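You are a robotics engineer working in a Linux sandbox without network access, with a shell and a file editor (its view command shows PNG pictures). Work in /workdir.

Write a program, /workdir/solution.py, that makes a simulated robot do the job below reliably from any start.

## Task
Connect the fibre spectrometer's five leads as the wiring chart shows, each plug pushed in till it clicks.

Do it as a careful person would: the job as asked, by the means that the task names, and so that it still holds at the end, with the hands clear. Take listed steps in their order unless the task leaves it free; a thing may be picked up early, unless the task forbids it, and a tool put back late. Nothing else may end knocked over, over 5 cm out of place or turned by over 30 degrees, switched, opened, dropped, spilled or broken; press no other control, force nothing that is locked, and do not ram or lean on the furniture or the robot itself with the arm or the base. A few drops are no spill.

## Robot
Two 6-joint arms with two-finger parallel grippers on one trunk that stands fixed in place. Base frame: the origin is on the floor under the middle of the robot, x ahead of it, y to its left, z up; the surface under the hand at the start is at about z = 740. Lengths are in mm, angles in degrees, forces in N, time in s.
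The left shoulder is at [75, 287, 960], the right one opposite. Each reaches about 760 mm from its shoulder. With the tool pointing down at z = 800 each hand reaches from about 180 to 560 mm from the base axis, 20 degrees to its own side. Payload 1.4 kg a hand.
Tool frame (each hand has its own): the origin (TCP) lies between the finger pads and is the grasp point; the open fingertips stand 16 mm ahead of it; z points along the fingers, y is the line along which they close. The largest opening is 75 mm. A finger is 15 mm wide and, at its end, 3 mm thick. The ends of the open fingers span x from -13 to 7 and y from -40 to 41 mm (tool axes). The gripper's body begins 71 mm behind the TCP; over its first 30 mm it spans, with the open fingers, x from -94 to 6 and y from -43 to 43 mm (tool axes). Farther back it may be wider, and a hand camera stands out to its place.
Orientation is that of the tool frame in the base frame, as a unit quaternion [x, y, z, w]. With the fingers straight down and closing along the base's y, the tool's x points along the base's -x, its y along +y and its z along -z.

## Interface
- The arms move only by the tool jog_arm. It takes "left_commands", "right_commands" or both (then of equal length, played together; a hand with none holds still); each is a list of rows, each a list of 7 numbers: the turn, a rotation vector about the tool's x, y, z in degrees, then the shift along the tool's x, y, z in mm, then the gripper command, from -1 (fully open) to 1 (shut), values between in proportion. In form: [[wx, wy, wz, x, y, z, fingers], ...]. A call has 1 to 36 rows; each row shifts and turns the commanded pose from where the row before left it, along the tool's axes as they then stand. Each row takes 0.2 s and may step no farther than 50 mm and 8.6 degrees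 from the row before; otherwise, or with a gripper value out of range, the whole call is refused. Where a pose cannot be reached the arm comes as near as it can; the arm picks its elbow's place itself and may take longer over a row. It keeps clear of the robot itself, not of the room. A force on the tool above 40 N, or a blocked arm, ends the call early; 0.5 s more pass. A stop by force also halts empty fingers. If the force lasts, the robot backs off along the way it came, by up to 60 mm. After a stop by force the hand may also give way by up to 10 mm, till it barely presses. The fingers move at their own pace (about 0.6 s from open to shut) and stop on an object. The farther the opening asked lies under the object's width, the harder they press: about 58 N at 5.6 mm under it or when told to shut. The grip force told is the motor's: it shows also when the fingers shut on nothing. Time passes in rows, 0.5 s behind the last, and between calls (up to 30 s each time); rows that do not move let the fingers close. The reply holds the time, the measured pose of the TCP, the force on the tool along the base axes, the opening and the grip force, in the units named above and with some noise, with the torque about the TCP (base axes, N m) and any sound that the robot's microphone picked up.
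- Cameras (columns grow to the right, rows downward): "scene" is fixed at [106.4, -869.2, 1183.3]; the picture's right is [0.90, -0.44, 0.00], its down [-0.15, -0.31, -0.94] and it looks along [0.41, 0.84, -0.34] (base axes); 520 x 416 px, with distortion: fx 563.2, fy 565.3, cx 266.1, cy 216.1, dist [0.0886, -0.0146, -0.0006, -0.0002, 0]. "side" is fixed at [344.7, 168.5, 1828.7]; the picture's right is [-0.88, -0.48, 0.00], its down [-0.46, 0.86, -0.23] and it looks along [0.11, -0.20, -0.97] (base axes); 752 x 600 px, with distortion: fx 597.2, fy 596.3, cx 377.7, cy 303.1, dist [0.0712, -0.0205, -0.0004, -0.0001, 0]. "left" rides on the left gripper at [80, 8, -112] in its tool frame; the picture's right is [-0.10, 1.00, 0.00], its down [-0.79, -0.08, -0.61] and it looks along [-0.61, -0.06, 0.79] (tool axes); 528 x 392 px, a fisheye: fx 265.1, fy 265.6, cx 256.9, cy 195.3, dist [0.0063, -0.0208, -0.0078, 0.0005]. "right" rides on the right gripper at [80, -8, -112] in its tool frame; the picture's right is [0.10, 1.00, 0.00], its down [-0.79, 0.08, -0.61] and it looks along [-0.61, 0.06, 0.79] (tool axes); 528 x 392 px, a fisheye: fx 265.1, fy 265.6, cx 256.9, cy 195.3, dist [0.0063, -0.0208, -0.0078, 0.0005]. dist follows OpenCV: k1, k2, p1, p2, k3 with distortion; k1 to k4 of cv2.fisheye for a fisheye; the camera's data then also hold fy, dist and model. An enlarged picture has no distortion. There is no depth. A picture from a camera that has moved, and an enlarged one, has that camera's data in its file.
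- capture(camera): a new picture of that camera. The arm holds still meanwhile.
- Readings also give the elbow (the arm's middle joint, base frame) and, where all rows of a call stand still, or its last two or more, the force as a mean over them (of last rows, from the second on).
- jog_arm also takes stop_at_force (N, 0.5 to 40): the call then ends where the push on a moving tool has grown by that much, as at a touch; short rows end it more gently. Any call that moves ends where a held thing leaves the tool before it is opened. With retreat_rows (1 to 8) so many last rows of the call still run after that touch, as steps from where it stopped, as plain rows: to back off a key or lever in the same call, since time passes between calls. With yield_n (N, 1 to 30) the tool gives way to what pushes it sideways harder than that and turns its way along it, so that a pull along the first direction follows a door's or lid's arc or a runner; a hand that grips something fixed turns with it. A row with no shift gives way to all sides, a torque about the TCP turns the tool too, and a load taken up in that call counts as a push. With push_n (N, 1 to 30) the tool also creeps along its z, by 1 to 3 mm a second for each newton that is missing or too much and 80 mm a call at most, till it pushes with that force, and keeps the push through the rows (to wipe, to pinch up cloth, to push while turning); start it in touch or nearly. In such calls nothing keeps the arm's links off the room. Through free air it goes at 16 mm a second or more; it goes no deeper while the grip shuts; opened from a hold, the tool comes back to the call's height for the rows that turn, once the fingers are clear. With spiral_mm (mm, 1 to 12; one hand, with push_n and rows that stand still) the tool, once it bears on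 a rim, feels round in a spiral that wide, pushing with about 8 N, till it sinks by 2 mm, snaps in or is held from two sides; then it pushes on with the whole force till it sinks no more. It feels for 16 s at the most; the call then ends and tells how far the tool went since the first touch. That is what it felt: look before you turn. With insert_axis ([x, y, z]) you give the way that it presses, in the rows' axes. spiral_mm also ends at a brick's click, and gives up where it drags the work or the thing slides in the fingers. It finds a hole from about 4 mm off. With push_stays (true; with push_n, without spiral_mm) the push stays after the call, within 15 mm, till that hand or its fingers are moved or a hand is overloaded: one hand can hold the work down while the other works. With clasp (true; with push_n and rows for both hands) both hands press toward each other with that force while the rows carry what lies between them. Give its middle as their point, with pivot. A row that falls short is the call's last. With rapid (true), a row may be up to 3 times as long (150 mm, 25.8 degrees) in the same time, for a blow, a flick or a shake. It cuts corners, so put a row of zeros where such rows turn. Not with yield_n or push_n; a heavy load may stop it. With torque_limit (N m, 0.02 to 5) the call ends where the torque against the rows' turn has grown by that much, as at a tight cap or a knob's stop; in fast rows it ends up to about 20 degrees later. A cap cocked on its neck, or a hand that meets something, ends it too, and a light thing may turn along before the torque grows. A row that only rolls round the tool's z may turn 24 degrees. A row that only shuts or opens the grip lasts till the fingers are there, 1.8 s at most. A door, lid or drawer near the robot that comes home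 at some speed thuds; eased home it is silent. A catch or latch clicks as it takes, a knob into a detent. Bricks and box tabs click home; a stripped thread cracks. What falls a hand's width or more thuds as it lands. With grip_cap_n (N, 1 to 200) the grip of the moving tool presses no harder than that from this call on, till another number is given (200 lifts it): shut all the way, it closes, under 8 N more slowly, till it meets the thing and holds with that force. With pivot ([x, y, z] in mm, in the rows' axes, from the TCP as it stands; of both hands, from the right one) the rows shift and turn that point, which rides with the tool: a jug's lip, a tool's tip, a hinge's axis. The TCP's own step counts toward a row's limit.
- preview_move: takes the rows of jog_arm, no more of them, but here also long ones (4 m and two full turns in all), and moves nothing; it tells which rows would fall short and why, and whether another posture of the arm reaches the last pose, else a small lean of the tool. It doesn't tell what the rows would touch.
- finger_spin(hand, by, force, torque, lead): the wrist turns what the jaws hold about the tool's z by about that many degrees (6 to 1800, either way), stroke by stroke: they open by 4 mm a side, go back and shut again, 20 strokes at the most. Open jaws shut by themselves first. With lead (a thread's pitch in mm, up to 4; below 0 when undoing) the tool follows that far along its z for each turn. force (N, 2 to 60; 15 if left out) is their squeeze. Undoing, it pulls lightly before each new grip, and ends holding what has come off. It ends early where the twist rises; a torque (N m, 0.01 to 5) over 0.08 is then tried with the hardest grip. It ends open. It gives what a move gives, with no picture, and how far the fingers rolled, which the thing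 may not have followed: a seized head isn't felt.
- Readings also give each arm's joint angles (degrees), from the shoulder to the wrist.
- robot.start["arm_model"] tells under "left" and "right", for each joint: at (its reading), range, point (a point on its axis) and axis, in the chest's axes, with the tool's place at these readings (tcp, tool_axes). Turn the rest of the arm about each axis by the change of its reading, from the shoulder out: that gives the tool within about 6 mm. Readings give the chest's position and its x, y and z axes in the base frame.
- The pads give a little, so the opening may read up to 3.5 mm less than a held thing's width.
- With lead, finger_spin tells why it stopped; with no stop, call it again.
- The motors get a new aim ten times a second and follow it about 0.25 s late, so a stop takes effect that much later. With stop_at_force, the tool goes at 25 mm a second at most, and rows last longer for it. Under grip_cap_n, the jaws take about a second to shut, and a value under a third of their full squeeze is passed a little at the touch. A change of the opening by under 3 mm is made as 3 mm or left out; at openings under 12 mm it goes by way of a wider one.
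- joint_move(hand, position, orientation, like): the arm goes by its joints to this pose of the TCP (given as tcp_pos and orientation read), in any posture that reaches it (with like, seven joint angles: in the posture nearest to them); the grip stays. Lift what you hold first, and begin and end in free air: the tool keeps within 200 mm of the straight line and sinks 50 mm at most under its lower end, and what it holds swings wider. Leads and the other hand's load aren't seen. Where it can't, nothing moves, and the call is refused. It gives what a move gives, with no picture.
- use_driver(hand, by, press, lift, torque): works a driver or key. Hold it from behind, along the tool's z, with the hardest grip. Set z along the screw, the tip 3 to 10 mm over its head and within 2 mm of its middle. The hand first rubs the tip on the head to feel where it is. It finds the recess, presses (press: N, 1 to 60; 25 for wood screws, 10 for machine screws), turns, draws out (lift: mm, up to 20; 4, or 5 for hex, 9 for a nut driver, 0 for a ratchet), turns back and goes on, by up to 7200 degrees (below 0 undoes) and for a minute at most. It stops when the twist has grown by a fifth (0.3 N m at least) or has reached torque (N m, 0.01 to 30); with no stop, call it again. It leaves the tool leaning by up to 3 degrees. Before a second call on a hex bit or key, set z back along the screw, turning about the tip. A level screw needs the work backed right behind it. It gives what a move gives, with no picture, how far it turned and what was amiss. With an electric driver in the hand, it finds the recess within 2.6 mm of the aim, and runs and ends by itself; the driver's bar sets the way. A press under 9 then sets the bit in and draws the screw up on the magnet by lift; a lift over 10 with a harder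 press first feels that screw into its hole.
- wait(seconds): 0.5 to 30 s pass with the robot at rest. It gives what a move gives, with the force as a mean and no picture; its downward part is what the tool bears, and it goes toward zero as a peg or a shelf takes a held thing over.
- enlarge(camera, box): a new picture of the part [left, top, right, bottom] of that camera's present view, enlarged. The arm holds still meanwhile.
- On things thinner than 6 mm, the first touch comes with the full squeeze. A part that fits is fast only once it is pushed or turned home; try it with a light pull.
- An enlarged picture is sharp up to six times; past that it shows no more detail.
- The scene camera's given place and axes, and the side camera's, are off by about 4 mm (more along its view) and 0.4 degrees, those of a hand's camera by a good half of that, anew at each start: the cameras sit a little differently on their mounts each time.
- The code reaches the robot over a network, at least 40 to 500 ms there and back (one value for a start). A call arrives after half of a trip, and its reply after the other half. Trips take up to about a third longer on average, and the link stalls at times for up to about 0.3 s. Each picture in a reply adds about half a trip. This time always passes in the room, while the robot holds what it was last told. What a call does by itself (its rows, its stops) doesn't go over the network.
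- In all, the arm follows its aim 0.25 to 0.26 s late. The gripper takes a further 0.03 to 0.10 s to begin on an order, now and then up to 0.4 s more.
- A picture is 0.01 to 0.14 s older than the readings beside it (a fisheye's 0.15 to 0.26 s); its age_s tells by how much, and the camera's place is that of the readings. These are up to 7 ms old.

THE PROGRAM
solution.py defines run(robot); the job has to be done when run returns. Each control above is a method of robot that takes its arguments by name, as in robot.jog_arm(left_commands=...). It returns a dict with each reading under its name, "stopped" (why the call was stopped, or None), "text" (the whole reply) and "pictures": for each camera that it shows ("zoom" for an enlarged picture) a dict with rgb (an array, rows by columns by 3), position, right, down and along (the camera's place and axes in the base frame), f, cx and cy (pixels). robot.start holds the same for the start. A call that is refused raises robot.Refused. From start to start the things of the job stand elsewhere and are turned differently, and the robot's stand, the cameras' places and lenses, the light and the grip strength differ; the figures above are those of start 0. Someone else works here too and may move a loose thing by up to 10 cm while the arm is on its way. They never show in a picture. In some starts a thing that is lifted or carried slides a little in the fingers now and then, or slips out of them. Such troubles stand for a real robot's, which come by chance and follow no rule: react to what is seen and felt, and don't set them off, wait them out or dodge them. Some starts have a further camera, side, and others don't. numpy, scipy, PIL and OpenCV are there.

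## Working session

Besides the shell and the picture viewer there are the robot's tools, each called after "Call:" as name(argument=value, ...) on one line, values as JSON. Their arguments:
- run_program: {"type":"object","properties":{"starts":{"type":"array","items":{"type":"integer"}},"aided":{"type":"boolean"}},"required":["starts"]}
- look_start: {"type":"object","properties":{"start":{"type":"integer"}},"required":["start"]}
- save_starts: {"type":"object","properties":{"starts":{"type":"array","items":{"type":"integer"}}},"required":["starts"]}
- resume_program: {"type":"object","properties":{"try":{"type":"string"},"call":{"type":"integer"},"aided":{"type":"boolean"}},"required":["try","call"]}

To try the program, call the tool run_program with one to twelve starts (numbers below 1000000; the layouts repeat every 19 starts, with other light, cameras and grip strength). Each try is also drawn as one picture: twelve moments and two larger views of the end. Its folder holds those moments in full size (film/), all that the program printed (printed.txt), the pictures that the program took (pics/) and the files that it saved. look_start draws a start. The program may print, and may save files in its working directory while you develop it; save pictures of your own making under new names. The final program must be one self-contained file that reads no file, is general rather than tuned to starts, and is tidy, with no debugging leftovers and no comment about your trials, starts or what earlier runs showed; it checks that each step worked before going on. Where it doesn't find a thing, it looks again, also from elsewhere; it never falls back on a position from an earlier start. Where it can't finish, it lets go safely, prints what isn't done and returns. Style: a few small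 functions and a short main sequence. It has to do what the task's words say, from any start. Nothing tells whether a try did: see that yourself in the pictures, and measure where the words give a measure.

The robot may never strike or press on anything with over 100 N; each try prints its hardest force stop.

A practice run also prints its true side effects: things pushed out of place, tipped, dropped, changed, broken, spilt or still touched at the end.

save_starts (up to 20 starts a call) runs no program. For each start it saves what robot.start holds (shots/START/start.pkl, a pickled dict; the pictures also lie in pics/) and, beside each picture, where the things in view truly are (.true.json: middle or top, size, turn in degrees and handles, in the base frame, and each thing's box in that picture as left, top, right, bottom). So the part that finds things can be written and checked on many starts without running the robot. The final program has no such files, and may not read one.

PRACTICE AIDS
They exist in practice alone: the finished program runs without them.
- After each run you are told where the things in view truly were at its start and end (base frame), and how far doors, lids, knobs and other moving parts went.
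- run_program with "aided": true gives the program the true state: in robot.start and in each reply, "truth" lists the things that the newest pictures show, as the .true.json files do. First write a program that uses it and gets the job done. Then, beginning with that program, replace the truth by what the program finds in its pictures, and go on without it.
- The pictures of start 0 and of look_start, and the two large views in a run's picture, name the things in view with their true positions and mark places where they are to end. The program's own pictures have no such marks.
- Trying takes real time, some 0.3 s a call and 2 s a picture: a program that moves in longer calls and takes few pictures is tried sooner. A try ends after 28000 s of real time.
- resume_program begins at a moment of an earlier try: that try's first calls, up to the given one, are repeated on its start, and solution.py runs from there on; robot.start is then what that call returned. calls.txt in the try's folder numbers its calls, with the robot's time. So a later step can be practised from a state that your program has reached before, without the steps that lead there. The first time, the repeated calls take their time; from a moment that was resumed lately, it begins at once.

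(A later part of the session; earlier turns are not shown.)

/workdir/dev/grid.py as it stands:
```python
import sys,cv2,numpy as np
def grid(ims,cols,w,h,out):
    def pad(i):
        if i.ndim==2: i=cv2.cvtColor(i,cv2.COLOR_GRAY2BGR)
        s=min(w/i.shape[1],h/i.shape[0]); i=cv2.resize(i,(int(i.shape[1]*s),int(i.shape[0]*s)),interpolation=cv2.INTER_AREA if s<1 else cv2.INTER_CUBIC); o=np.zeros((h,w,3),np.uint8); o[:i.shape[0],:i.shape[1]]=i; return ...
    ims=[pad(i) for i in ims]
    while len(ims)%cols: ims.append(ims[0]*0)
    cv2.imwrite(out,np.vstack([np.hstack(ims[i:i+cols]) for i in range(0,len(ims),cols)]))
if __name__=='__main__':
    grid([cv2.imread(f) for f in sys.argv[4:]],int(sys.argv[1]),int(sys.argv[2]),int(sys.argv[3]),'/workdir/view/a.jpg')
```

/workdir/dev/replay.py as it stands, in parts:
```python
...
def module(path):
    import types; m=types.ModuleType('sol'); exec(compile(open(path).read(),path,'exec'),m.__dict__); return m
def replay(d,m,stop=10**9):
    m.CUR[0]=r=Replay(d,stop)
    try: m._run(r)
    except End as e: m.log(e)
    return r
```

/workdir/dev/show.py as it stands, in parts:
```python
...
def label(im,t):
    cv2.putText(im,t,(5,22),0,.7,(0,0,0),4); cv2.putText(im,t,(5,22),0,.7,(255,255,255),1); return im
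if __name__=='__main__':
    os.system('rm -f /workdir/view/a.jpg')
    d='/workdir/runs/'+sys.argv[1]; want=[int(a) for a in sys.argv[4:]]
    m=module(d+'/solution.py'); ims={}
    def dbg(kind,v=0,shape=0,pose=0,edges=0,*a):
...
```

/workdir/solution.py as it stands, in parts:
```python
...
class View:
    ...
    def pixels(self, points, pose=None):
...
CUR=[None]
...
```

Call:
run_program(starts=[57,58,59,60,61,62,63,64,65,66])

```text
start 57: the program ran to its end; ended at 131 s after 118 calls; force stops 0; side effects: none; picture: runs/024_start57/film.png
truly, at the start (base frame, mm): power lead middle [400.0, 178.0, 743.0]; black plug middle [508.0, 245.0, 746.0], turned -81.0 degrees; black plug middle [524.0, 150.0, 746.0], turned -81.0 degrees; fibre lead middle [280.0, 120.0, 742.0]; orange plug middle [400.0, 169.0, 747.0], turned -89.0 degrees; orange plug middle [400.0, 73.0, 746.0], turned -89.0 degrees; shutter lead middle [383.0, -42.0, 743.0]; green plug middle [498.0, 15.0, 746.0], turned -85.0 degrees; green plug middle [506.0, -80.0, 746.0], turned -85.0 degrees; fibre lead middle [361.0, -239.0, 743.0]; blue plug middle [454.0, -148.0, 746.0], turned -67.0 degrees; blue plug middle [490.0, -236.0, 747.0], turned -69.0 degrees; data lead middle [384.0, -312.0, 743.0]; red plug middle [507.0, -286.0, 746.0], turned -97.0 degrees; red plug middle [492.0, -380.0, 746.0], turned -99.0 degrees
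truly, at the end (base frame, mm): power lead middle [400.0, 178.0, 743.0]; black plug middle [508.0, 245.0, 746.0], turned -81.0 degrees; black plug middle [524.0, 150.0, 746.0], turned -81.0 degrees; fibre lead middle [280.0, 120.0, 742.0]; orange plug middle [400.0, 169.0, 747.0], turned -89.0 degrees; orange plug middle [400.0, 73.0, 746.0], turned -89.0 degrees; shutter lead middle [383.0, -42.0, 743.0]; green plug middle [498.0, 15.0, 746.0], turned -85.0 degrees; green plug middle [506.0, -80.0, 746.0], turned -85.0 degrees; fibre lead middle [361.0, -239.0, 743.0]; blue plug middle [454.0, -148.0, 746.0], turned -67.0 degrees; blue plug middle [490.0, -236.0, 747.0], turned -69.0 degrees; data lead middle [384.0, -312.0, 743.0]; red plug middle [507.0, -286.0, 746.0], turned -97.0 degrees; red plug middle [492.0, -380.0, 746.0], turned -99.0 degrees
10 [('red', 'black', 'blue')]

start 58: the program ran to its end; ended at 129 s after 111 calls; force stops 0; side effects: none; picture: runs/024_start58/film.png
truly, at the start (base frame, mm): power lead middle [393.0, 442.0, 743.0]; black plug middle [504.0, 504.0, 746.0], turned -83.0 degrees; black plug middle [516.0, 409.0, 746.0], turned -83.0 degrees; fibre lead middle [376.0, 132.0, 743.0]; orange plug middle [501.0, 166.0, 746.0], turned -96.0 degrees; orange plug middle [490.0, 71.0, 746.0], turned -96.0 degrees; shutter lead middle [280.0, 21.0, 742.0]; green plug middle [409.0, 20.0, 746.0], turned -112.0 degrees; green plug middle [373.0, -69.0, 747.0], turned -112.0 degrees; fibre lead middle [372.0, -108.0, 743.0]; blue plug middle [477.0, -65.0, 746.0], turned -77.0 degrees; blue plug middle [498.0, -158.0, 746.0], turned -77.0 degrees; data lead middle [384.0, -268.0, 743.0]; red plug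 middle [510.0, -253.0, 746.0], turned -106.0 degrees; red plug middle [484.0, -346.0, 746.0], turned -106.0 degrees
truly, at the end (base frame, mm): power lead middle [393.0, 442.0, 743.0]; black plug middle [504.0, 504.0, 746.0], turned -83.0 degrees; black plug middle [516.0, 409.0, 746.0], turned -83.0 degrees; fibre lead middle [376.0, 132.0, 743.0]; orange plug middle [501.0, 166.0, 746.0], turned -96.0 degrees; orange plug middle [490.0, 71.0, 746.0], turned -96.0 degrees; shutter lead middle [280.0, 21.0, 742.0]; green plug middle [409.0, 20.0, 746.0], turned -112.0 degrees; green plug middle [373.0, -69.0, 747.0], turned -112.0 degrees; fibre lead middle [372.0, -108.0, 743.0]; blue plug middle [477.0, -65.0, 746.0], turned -77.0 degrees; blue plug middle [498.0, -158.0, 746.0], turned -77.0 degrees; data lead middle [384.0, -268.0, 743.0]; red plug middle [510.0, -253.0, 746.0], turned -106.0 degrees; red plug middle [484.0, -346.0, 746.0], turned -106.0 degrees
8 [('blue', 'green')]

start 59: the program ran to its end; ended at 137 s after 111 calls; force stops 0; side effects: none; picture: runs/024_start59/film.png
truly, at the start (base frame, mm): power lead middle [310.0, 377.0, 743.0]; black plug middle [421.0, 439.0, 746.0], turned -83.0 degrees; black plug middle [433.0, 344.0, 746.0], turned -83.0 degrees; fibre lead middle [403.0, 276.0, 743.0]; orange plug middle [523.0, 326.0, 746.0], turned -89.0 degrees; orange plug middle [524.0, 230.0, 746.0], turned -89.0 degrees; shutter lead middle [366.0, 87.0, 743.0]; green plug middle [485.0, 135.0, 746.0], turned -90.0 degrees; green plug middle [485.0, 39.0, 746.0], turned -90.0 degrees; fibre lead middle [355.0, -83.0, 743.0]; blue plug middle [457.0, -3.0, 746.0], turned -74.0 degrees; blue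 plug middle [484.0, -96.0, 746.0], turned -74.0 degrees; data lead middle [270.0, -105.0, 742.0]; red plug middle [397.0, -106.0, 746.0], turned -113.0 degrees; red plug middle [359.0, -194.0, 746.0], turned -113.0 degrees
truly, at the end (base frame, mm): power lead middle [310.0, 377.0, 743.0]; black plug middle [421.0, 439.0, 746.0], turned -83.0 degrees; black plug middle [433.0, 344.0, 746.0], turned -83.0 degrees; fibre lead middle [403.0, 276.0, 743.0]; orange plug middle [523.0, 326.0, 746.0], turned -89.0 degrees; orange plug middle [524.0, 230.0, 746.0], turned -89.0 degrees; shutter lead middle [366.0, 87.0, 743.0]; green plug middle [485.0, 135.0, 746.0], turned -90.0 degrees; green plug middle [485.0, 39.0, 746.0], turned -90.0 degrees; fibre lead middle [355.0, -83.0, 743.0]; blue plug middle [457.0, -3.0, 746.0], turned -74.0 degrees; blue plug middle [484.0, -96.0, 746.0], turned -74.0 degrees; data lead middle [270.0, -105.0, 742.0]; red plug middle [397.0, -106.0, 746.0], turned -113.0 degrees; red plug middle [359.0, -194.0, 746.0], turned -113.0 degrees
10 []

start 60: the program ran to its end; ended at 107 s after 112 calls; force stops 0; side effects: none; picture: runs/024_start60/film.png
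truly, at the start (base frame, mm): power lead middle [280.0, 371.0, 742.0]; black plug middle [375.0, 455.0, 746.0], turned -72.0 degrees; black plug middle [406.0, 364.0, 746.0], turned -73.0 degrees; fibre lead middle [257.0, 262.0, 741.0]; orange plug middle [387.0, 262.0, 746.0], turned -108.0 degrees; orange plug middle [350.0, 175.0, 746.0], turned -112.0 degrees; shutter lead middle [325.0, -3.0, 743.0]; green plug middle [412.0, 92.0, 746.0], turned -65.0 degrees; green plug middle [453.0, 5.0, 746.0], turned -65.0 degrees; fibre lead middle [324.0, -84.0, 743.0]; blue plug middle [453.0, -72.0, 747.0], turned -105.0 degrees; blue plug middle [425.0, -164.0, 746.0], turned -106.0 degrees; data lead middle [412.0, -231.0, 743.0]; red plug middle [537.0, -214.0, 746.0], turned -105.0 degrees; red plug middle [513.0, -307.0, 746.0], turned -105.0 degrees
truly, at the end (base frame, mm): power lead middle [280.0, 371.0, 742.0]; black plug middle [375.0, 455.0, 746.0], turned -72.0 degrees; black plug middle [406.0, 364.0, 746.0], turned -73.0 degrees; fibre lead middle [257.0, 262.0, 741.0]; orange plug middle [387.0, 262.0, 746.0], turned -108.0 degrees; orange plug middle [350.0, 175.0, 746.0], turned -112.0 degrees; shutter lead middle [325.0, -3.0, 743.0]; green plug middle [412.0, 92.0, 746.0], turned -65.0 degrees; green plug middle [453.0, 5.0, 746.0], turned -65.0 degrees; fibre lead middle [324.0, -84.0, 743.0]; blue plug middle [453.0, -72.0, 747.0], turned -105.0 degrees; blue plug middle [425.0, -164.0, 746.0], turned -106.0 degrees; data lead middle [412.0, -231.0, 743.0]; red plug middle [537.0, -214.0, 746.0], turned -105.0 degrees; red plug middle [513.0, -307.0, 746.0], turned -105.0 degrees
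10 [('green', 'blue')]

start 61: the program ran to its end; ended at 120 s after 111 calls; force stops 0; side effects: none; picture: runs/024_start61/film.png
truly, at the start (base frame, mm): power lead middle [368.0, 423.0, 743.0]; black plug middle [493.0, 401.0, 746.0], turned -122.0 degrees; black plug middle [442.0, 320.0, 746.0], turned -122.0 degrees; fibre lead middle [317.0, 106.0, 743.0]; orange plug middle [446.0, 130.0, 746.0], turned -101.0 degrees; orange plug middle [422.0, 35.0, 746.0], turned -100.0 degrees; shutter lead middle [372.0, 56.0, 743.0]; green plug middle [495.0, 91.0, 746.0], turned -95.0 degrees; green plug middle [486.0, -4.0, 746.0], turned -95.0 degrees; fibre lead middle [416.0, -80.0, 743.0]; blue plug middle [544.0, -66.0, 746.0], turned -106.0 degrees; blue plug middle [519.0, -159.0, 746.0], turned -106.0 degrees; data lead middle [404.0, -287.0, 743.0]; red plug middle [526.0, -252.0, 746.0], turned -97.0 degrees; red plug middle [515.0, -348.0, 746.0], turned -97.0 degrees
truly, at the end (base frame, mm): power lead middle [368.0, 423.0, 743.0]; black plug middle [493.0, 401.0, 746.0], turned -122.0 degrees; black plug middle [442.0, 320.0, 746.0], turned -122.0 degrees; fibre lead middle [317.0, 106.0, 743.0]; orange plug middle [446.0, 130.0, 746.0], turned -101.0 degrees; orange plug middle [422.0, 35.0, 746.0], turned -100.0 degrees; shutter lead middle [372.0, 56.0, 743.0]; green plug middle [495.0, 91.0, 746.0], turned -95.0 degrees; green plug middle [486.0, -4.0, 746.0], turned -95.0 degrees; fibre lead middle [416.0, -80.0, 743.0]; blue plug middle [544.0, -66.0, 746.0], turned -106.0 degrees; blue plug middle [519.0, -159.0, 746.0], turned -106.0 degrees; data lead middle [404.0, -287.0, 743.0]; red plug middle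 [526.0, -252.0, 746.0], turned -97.0 degrees; red plug middle [515.0, -348.0, 746.0], turned -97.0 degrees
10 []

start 62: the program ran to its end; ended at 107 s after 114 calls; force stops 0; side effects: none; picture: runs/024_start62/film.png
truly, at the start (base frame, mm): power lead middle [286.0, 291.0, 742.0]; black plug middle [351.0, 400.0, 746.0], turned -53.0 degrees; black plug middle [409.0, 323.0, 746.0], turned -53.0 degrees; fibre lead middle [377.0, 286.0, 743.0]; orange plug middle [490.0, 333.0, 746.0], turned -84.0 degrees; orange plug middle [499.0, 237.0, 746.0], turned -84.0 degrees; shutter lead middle [377.0, 49.0, 743.0]; green plug middle [484.0, 122.0, 746.0], turned -78.0 degrees; green plug middle [504.0, 28.0, 746.0], turned -78.0 degrees; fibre lead middle [403.0, -123.0, 743.0]; blue plug middle [524.0, -78.0, 746.0], turned -91.0 degrees; blue plug middle [522.0, -174.0, 746.0], turned -91.0 degrees; data lead middle [353.0, -276.0, 743.0]; red plug middle [447.0, -191.0, 746.0], turned -70.0 degrees; red plug middle [480.0, -281.0, 746.0], turned -70.0 degrees
truly, at the end (base frame, mm): power lead middle [286.0, 291.0, 742.0]; black plug middle [351.0, 400.0, 746.0], turned -53.0 degrees; black plug middle [409.0, 323.0, 746.0], turned -53.0 degrees; fibre lead middle [377.0, 286.0, 743.0]; orange plug middle [490.0, 333.0, 746.0], turned -84.0 degrees; orange plug middle [499.0, 237.0, 746.0], turned -84.0 degrees; shutter lead middle [377.0, 49.0, 743.0]; green plug middle [484.0, 122.0, 746.0], turned -78.0 degrees; green plug middle [504.0, 28.0, 746.0], turned -78.0 degrees; fibre lead middle [403.0, -123.0, 743.0]; blue plug middle [524.0, -78.0, 746.0], turned -91.0 degrees; blue plug middle [522.0, -174.0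, 746.0], turned -91.0 degrees; data lead middle [353.0, -276.0, 743.0]; red plug middle [447.0, -191.0, 746.0], turned -70.0 degrees; red plug middle [480.0, -281.0, 746.0], turned -70.0 degrees
10 [('black', 'orange')]

start 63: the program ran to its end; ended at 122 s after 115 calls; force stops 0; side effects: none; picture: runs/024_start63/film.png
truly, at the start (base frame, mm): power lead middle [229.0, 479.0, 742.0]; black plug middle [356.0, 492.0, 746.0], turned -106.0 degrees; black plug middle [329.0, 400.0, 746.0], turned -106.0 degrees; fibre lead middle [257.0, 263.0, 743.0]; orange plug middle [379.0, 305.0, 746.0], turned -93.0 degrees; orange plug middle [374.0, 209.0, 746.0], turned -93.0 degrees; shutter lead middle [306.0, 62.0, 743.0]; green plug middle [405.0, 146.0, 746.0], turned -72.0 degrees; green plug middle [435.0, 54.0, 746.0], turned -72.0 degrees; fibre lead middle [329.0, -106.0, 743.0]; blue plug middle [425.0, -19.0, 746.0], turned -69.0 degrees; blue plug middle [459.0, -108.0, 746.0], turned -69.0 degrees; data lead middle [373.0, -348.0, 743.0]; red plug middle [452.0, -249.0, 746.0], turned -61.0 degrees; red plug middle [499.0, -333.0, 746.0], turned -61.0 degrees
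truly, at the end (base frame, mm): power lead middle [229.0, 479.0, 742.0]; black plug middle [356.0, 492.0, 746.0], turned -106.0 degrees; black plug middle [329.0, 400.0, 746.0], turned -106.0 degrees; fibre lead middle [257.0, 263.0, 743.0]; orange plug middle [379.0, 305.0, 746.0], turned -93.0 degrees; orange plug middle [374.0, 209.0, 746.0], turned -93.0 degrees; shutter lead middle [306.0, 62.0, 743.0]; green plug middle [405.0, 146.0, 746.0], turned -72.0 degrees; green plug middle [435.0, 54.0, 746.0], turned -72.0 degrees; fibre lead middle [329.0, -106.0, 743.0]; blue plug middle [425.0, -19.0, 746.0], turned -69.0 degrees; blue plug middle [459.0, -108.0, 746.0], turned -69.0 degrees; data lead middle [373.0, -348.0, 743.0]; red plug middle [452.0, -249.0, 746.0], turned -61.0 degrees; red plug middle [499.0, -333.0, 746.0], turned -61.0 degrees
10 []

start 64: the program ran to its end; ended at 111 s after 114 calls; force stops 0; side effects: none; picture: runs/024_start64/film.png
truly, at the start (base frame, mm): power lead middle [382.0, 413.0, 743.0]; black plug middle [505.0, 381.0, 746.0], turned -127.0 degrees; black plug middle [447.0, 304.0, 746.0], turned -127.0 degrees; fibre lead middle [285.0, 102.0, 742.0]; orange plug middle [400.0, 162.0, 746.0], turned -84.0 degrees; orange plug middle [409.0, 66.0, 746.0], turned -84.0 degrees; shutter lead middle [321.0, -26.0, 743.0]; green plug middle [449.0, -12.0, 746.0], turned -105.0 degrees; green plug middle [424.0, -104.0, 746.0], turned -105.0 degrees; fibre lead middle [413.0, -309.0, 742.0]; blue plug middle [511.0, -242.0, 746.0], turned -67.0 degrees; blue plug middle [548.0, -330.0, 746.0], turned -67.0 degrees; data lead middle [362.0, -411.0, 743.0]; red plug middle [483.0, -372.0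, 746.0], turned -95.0 degrees; red plug middle [475.0, -468.0, 746.0], turned -95.0 degrees
truly, at the end (base frame, mm): power lead middle [382.0, 413.0, 743.0]; black plug middle [505.0, 381.0, 746.0], turned -127.0 degrees; black plug middle [447.0, 304.0, 746.0], turned -127.0 degrees; fibre lead middle [285.0, 102.0, 742.0]; orange plug middle [400.0, 162.0, 746.0], turned -84.0 degrees; orange plug middle [409.0, 66.0, 746.0], turned -84.0 degrees; shutter lead middle [321.0, -26.0, 743.0]; green plug middle [449.0, -12.0, 746.0], turned -105.0 degrees; green plug middle [424.0, -104.0, 746.0], turned -105.0 degrees; fibre lead middle [413.0, -309.0, 742.0]; blue plug middle [511.0, -242.0, 746.0], turned -67.0 degrees; blue plug middle [548.0, -330.0, 746.0], turned -67.0 degrees; data lead middle [362.0, -411.0, 743.0]; red plug middle [483.0, -372.0, 746.0], turned -95.0 degrees; red plug middle [475.0, -468.0, 746.0], turned -95.0 degrees
10 [('green', 'black')]

start 65: the program ran to its end; ended at 139 s after 116 calls; force stops 0; side effects: none; picture: runs/024_start65/film.png
truly, at the start (base frame, mm): power lead middle [332.0, 455.0, 743.0]; black plug middle [455.0, 423.0, 746.0], turned -127.0 degrees; black plug middle [397.0, 346.0, 746.0], turned -127.0 degrees; fibre lead middle [266.0, 220.0, 743.0]; orange plug middle [372.0, 295.0, 746.0], turned -77.0 degrees; orange plug middle [394.0, 202.0, 746.0], turned -77.0 degrees; shutter lead middle [324.0, 48.0, 743.0]; green plug middle [439.0, 105.0, 746.0], turned -86.0 degrees; green plug middle [446.0, 9.0, 746.0], turned -86.0 degrees; fibre lead middle [318.0, -106.0, 743.0]; blue plug middle [435.0, -53.0, 746.0], turned -87.0 degrees; blue plug middle [440.0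, -149.0, 746.0], turned -87.0 degrees; data lead middle [280.0, -310.0, 743.0]; red plug middle [381.0, -234.0, 746.0], turned -76.0 degrees; red plug middle [405.0, -327.0, 746.0], turned -76.0 degrees
truly, at the end (base frame, mm): power lead middle [332.0, 455.0, 743.0]; black plug middle [455.0, 423.0, 746.0], turned -127.0 degrees; black plug middle [397.0, 346.0, 746.0], turned -127.0 degrees; fibre lead middle [266.0, 220.0, 743.0]; orange plug middle [372.0, 295.0, 746.0], turned -77.0 degrees; orange plug middle [394.0, 202.0, 746.0], turned -77.0 degrees; shutter lead middle [324.0, 48.0, 743.0]; green plug middle [439.0, 105.0, 746.0], turned -86.0 degrees; green plug middle [446.0, 9.0, 746.0], turned -86.0 degrees; fibre lead middle [318.0, -106.0, 743.0]; blue plug middle [435.0, -53.0, 746.0], turned -87.0 degrees; blue plug middle [440.0, -149.0, 746.0], turned -87.0 degrees; data lead middle [280.0, -310.0, 743.0]; red plug middle [381.0, -234.0, 746.0], turned -76.0 degrees; red plug middle [405.0, -327.0, 746.0], turned -76.0 degrees; wiring chart middle [766.0, 49.0, 916.0], turned -93.0 degrees
10 []

start 66: the program ran to its end; ended at 127 s after 116 calls; force stops 0; side effects: none; picture: runs/024_start66/film.png
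truly, at the start (base frame, mm): power lead middle [344.0, 453.0, 743.0]; black plug middle [472.0, 450.0, 746.0], turned -113.0 degrees; black plug middle [433.0, 362.0, 746.0], turned -113.0 degrees; fibre lead middle [357.0, 199.0, 743.0]; orange plug middle [461.0, 275.0, 746.0], turned -75.0 degrees; orange plug middle [485.0, 182.0, 746.0], turned -75.0 degrees; shutter lead middle [370.0, 63.0, 743.0]; green plug middle [495.0, 92.0, 746.0], turned -99.0 degrees; green plug middle [480.0, -2.0, 746.0], turned -99.0 degrees; fibre lead middle [351.0, -114.0, 743.0]; blue plug middle [462.0, -47.0, 746.0], turned -81.0 degrees; blue plug middle [477.0, -142.0, 746.0], turned -81.0 degrees; data lead middle [267.0, -142.0, 741.0]; red plug middle [381.0, -85.0, 747.0], turned -86.0 degrees; red plug middle [388.0, -181.0, 746.0], turned -86.0 degrees
truly, at the end (base frame, mm): power lead middle [344.0, 453.0, 743.0]; black plug middle [472.0, 450.0, 746.0], turned -113.0 degrees; black plug middle [433.0, 362.0, 746.0], turned -113.0 degrees; fibre lead middle [357.0, 199.0, 743.0]; orange plug middle [461.0, 275.0, 746.0], turned -75.0 degrees; orange plug middle [485.0, 182.0, 746.0], turned -75.0 degrees; shutter lead middle [370.0, 63.0, 743.0]; green plug middle [495.0, 92.0, 746.0], turned -99.0 degrees; green plug middle [480.0, -2.0, 746.0], turned -99.0 degrees; fibre lead middle [351.0, -114.0, 743.0]; blue plug middle [462.0, -47.0, 746.0], turned -81.0 degrees; blue plug middle [477.0, -142.0, 746.0], turned -81.0 degrees; data lead middle [267.0, -142.0, 741.0]; red plug middle [381.0, -85.0, 747.0], turned -86.0 degrees; red plug middle [388.0, -181.0, 746.0], turned -86.0 degrees
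10 [('blue', 'red')]
```

```bash
cd /workdir/dev; grep -v tip ../runs/024_start58/log.txt | cut -c1-160; cat > svo.py <<'E'
# survey views with the traced tails
from replay import *
from show import label
from grid import grid
out=[]
for a in sys.argv[3:]:
    run,_,want=a.partition(':'); d='/workdir/runs/'+run; m=module(d+'/solution.py'); V={}
    lo,hi=map(int,want.split('-'))
    def blobs(v,c,p,_f=m.blobs):
        if id(v) not in V: V[id(v)]=(v,m.CUR[0].n,[])
        return _f(v,c,p)
    def on(v,p,_f=m.colours_on): V[id(v)][2].append(p); return _f(v,p)
    m.blobs,m.colours_on=blobs,on; replay(d,m,hi+8)
    for v,n,T in V.values():
        if lo<=n<=hi:
            im=cv2.resize(v.rgb[...,::-1].astype(np.uint8),None,fx=2,fy=2)
            for t in T:
                for q in v.pixels(t[::3]): cv2.circle(im,(int(q[0]*2+1),int(q[1]*2+1)),1,(0,255,255),-1)
            out.append(label(im[::-1,::-1][260:,230:830].copy(),f'{run[-2:]} {n} {v.agreeing}'))
grid(out,int(sys.argv[1]),int(sys.argv[2]),int(int(sys.argv[2])*.873),'/workdir/view/a.jpg')
E
cd /tmp; PYTHONPATH=/workdir/dev python3 /workdir/dev/svo.py 4 380 024_start58:30-105 024_start59:90-110 024_start64:45-60 024_start62:30-46
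```

```text
[35 44s] left base [-560.   -235.67 -740.  ] [-0.17  0.71  0.13  1.27 -1.96 -0.82 21.79  8.45 -1.71  0.11 -0.64  0.05] [ 1.65 -2.18 -2.86] [1.08 1.02 0.9 ] 65
[40 47s] seen black [-40. 174.] [-25.29 176.53   7.45   9.77  -3.09   8.94] 0.81 
[41 47s] seen black [-54. 270.] [-36.13 270.78   5.79  -4.03   1.26   6.61] 0.97 
[50 57s] seen orange [-56. -68.] [-41.27 -69.83   5.51   0.22  -1.2   -6.28] 0.99 
[85 106s] right base [-560.   -240.26 -740.  ] [-0.2   1.07 -0.81  1.45  0.93 -1.81 11.38  3.96  0.42  0.02 -0.48  0.89] [ 2.09 -0.23 -1.02] [1.07 1.02 0.91] 10
[90 109s] seen red [ -70. -582.] [ -57.42 -585.19    6.69    0.4     0.43  -15.45] 1.0 
[95 114s] seen black [ -68. -584.] [ -83.11 -576.47    6.68   -7.83   -8.76  142.67] 0.38 
[96 114s] seen red [ -44. -488.] [ -30.41 -491.91    5.82    0.15   -0.62  -15.88] 1.0 
[101 120s] seen black [-200. -284.] [-214.73 -279.1     6.62    4.69   12.87  164.3 ] 0.0 
[102 120s] seen green [-184. -302.] [-170.65 -307.79    6.15    0.15    0.15  -22.4 ] 1.0 
[103 120s] seen blue [ -60. -394.] [ -45.03 -390.48    6.18   -0.61   -0.04   12.55] 1.0 
[104 120s] seen blue [ -80. -300.] [ -66.21 -296.57    6.25   -0.37   -0.03   12.48] 0.98 
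[104 120s] under blue green
[109 127s] seen black [-198. -284.] [-196.97 -281.21    6.6     0.95    0.22  156.38] 0.0 
[110 127s] seen orange [ -66. -164.] [ -52.27 -165.4     6.      0.51    0.18   -6.25] 1.0 
[111 127s] seen green [-146. -214.] [-133.38 -219.93    5.68   -0.99   -2.5   -22.71] 0.79 
[111 127s] real 108.47 cpu 12.72Traceback (most recent call last):
  File "/workdir/dev/svo.py", line 2, in <module>
    from replay import *
  File "/workdir/dev/replay.py", line 1, in <module>
    import pickle,cv2,sys,os,numpy as np
ModuleNotFoundError: No module named 'cv2'
```

View /workdir/view/a.jpg

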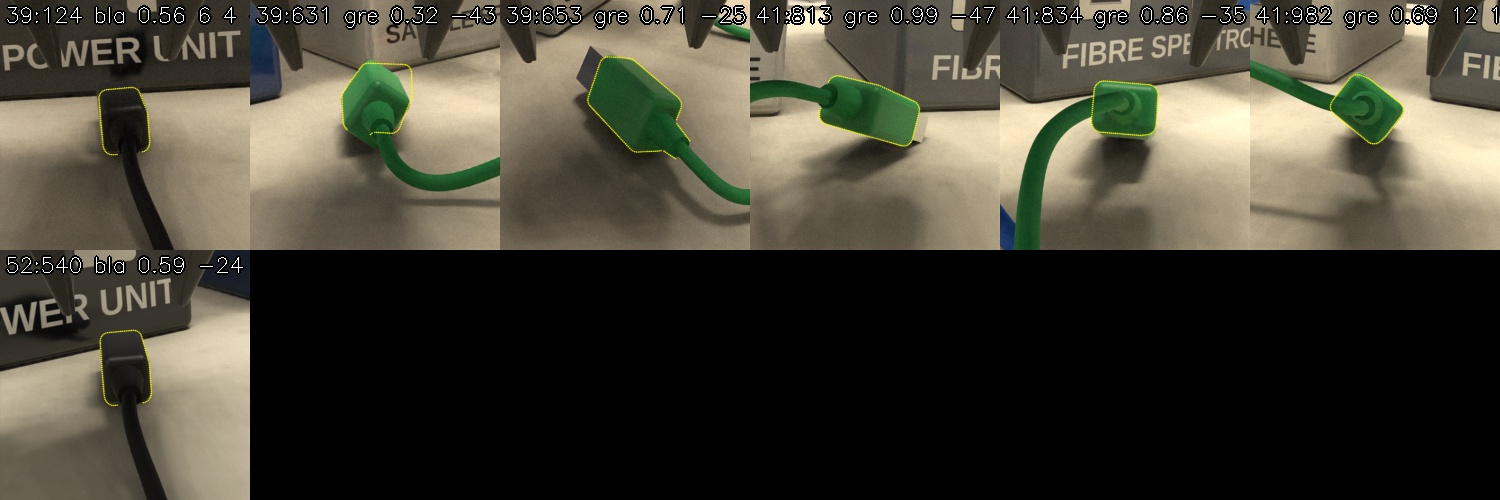

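```bash
cd /workdir/dev; rm -f ../view/a.jpg; python3 svo.py 4 380 024_start58:30-105 024_start64:50-58 024_start62:30-46; rm -f loose.pkl
```

```text
8 [('blue', 'green')]
```

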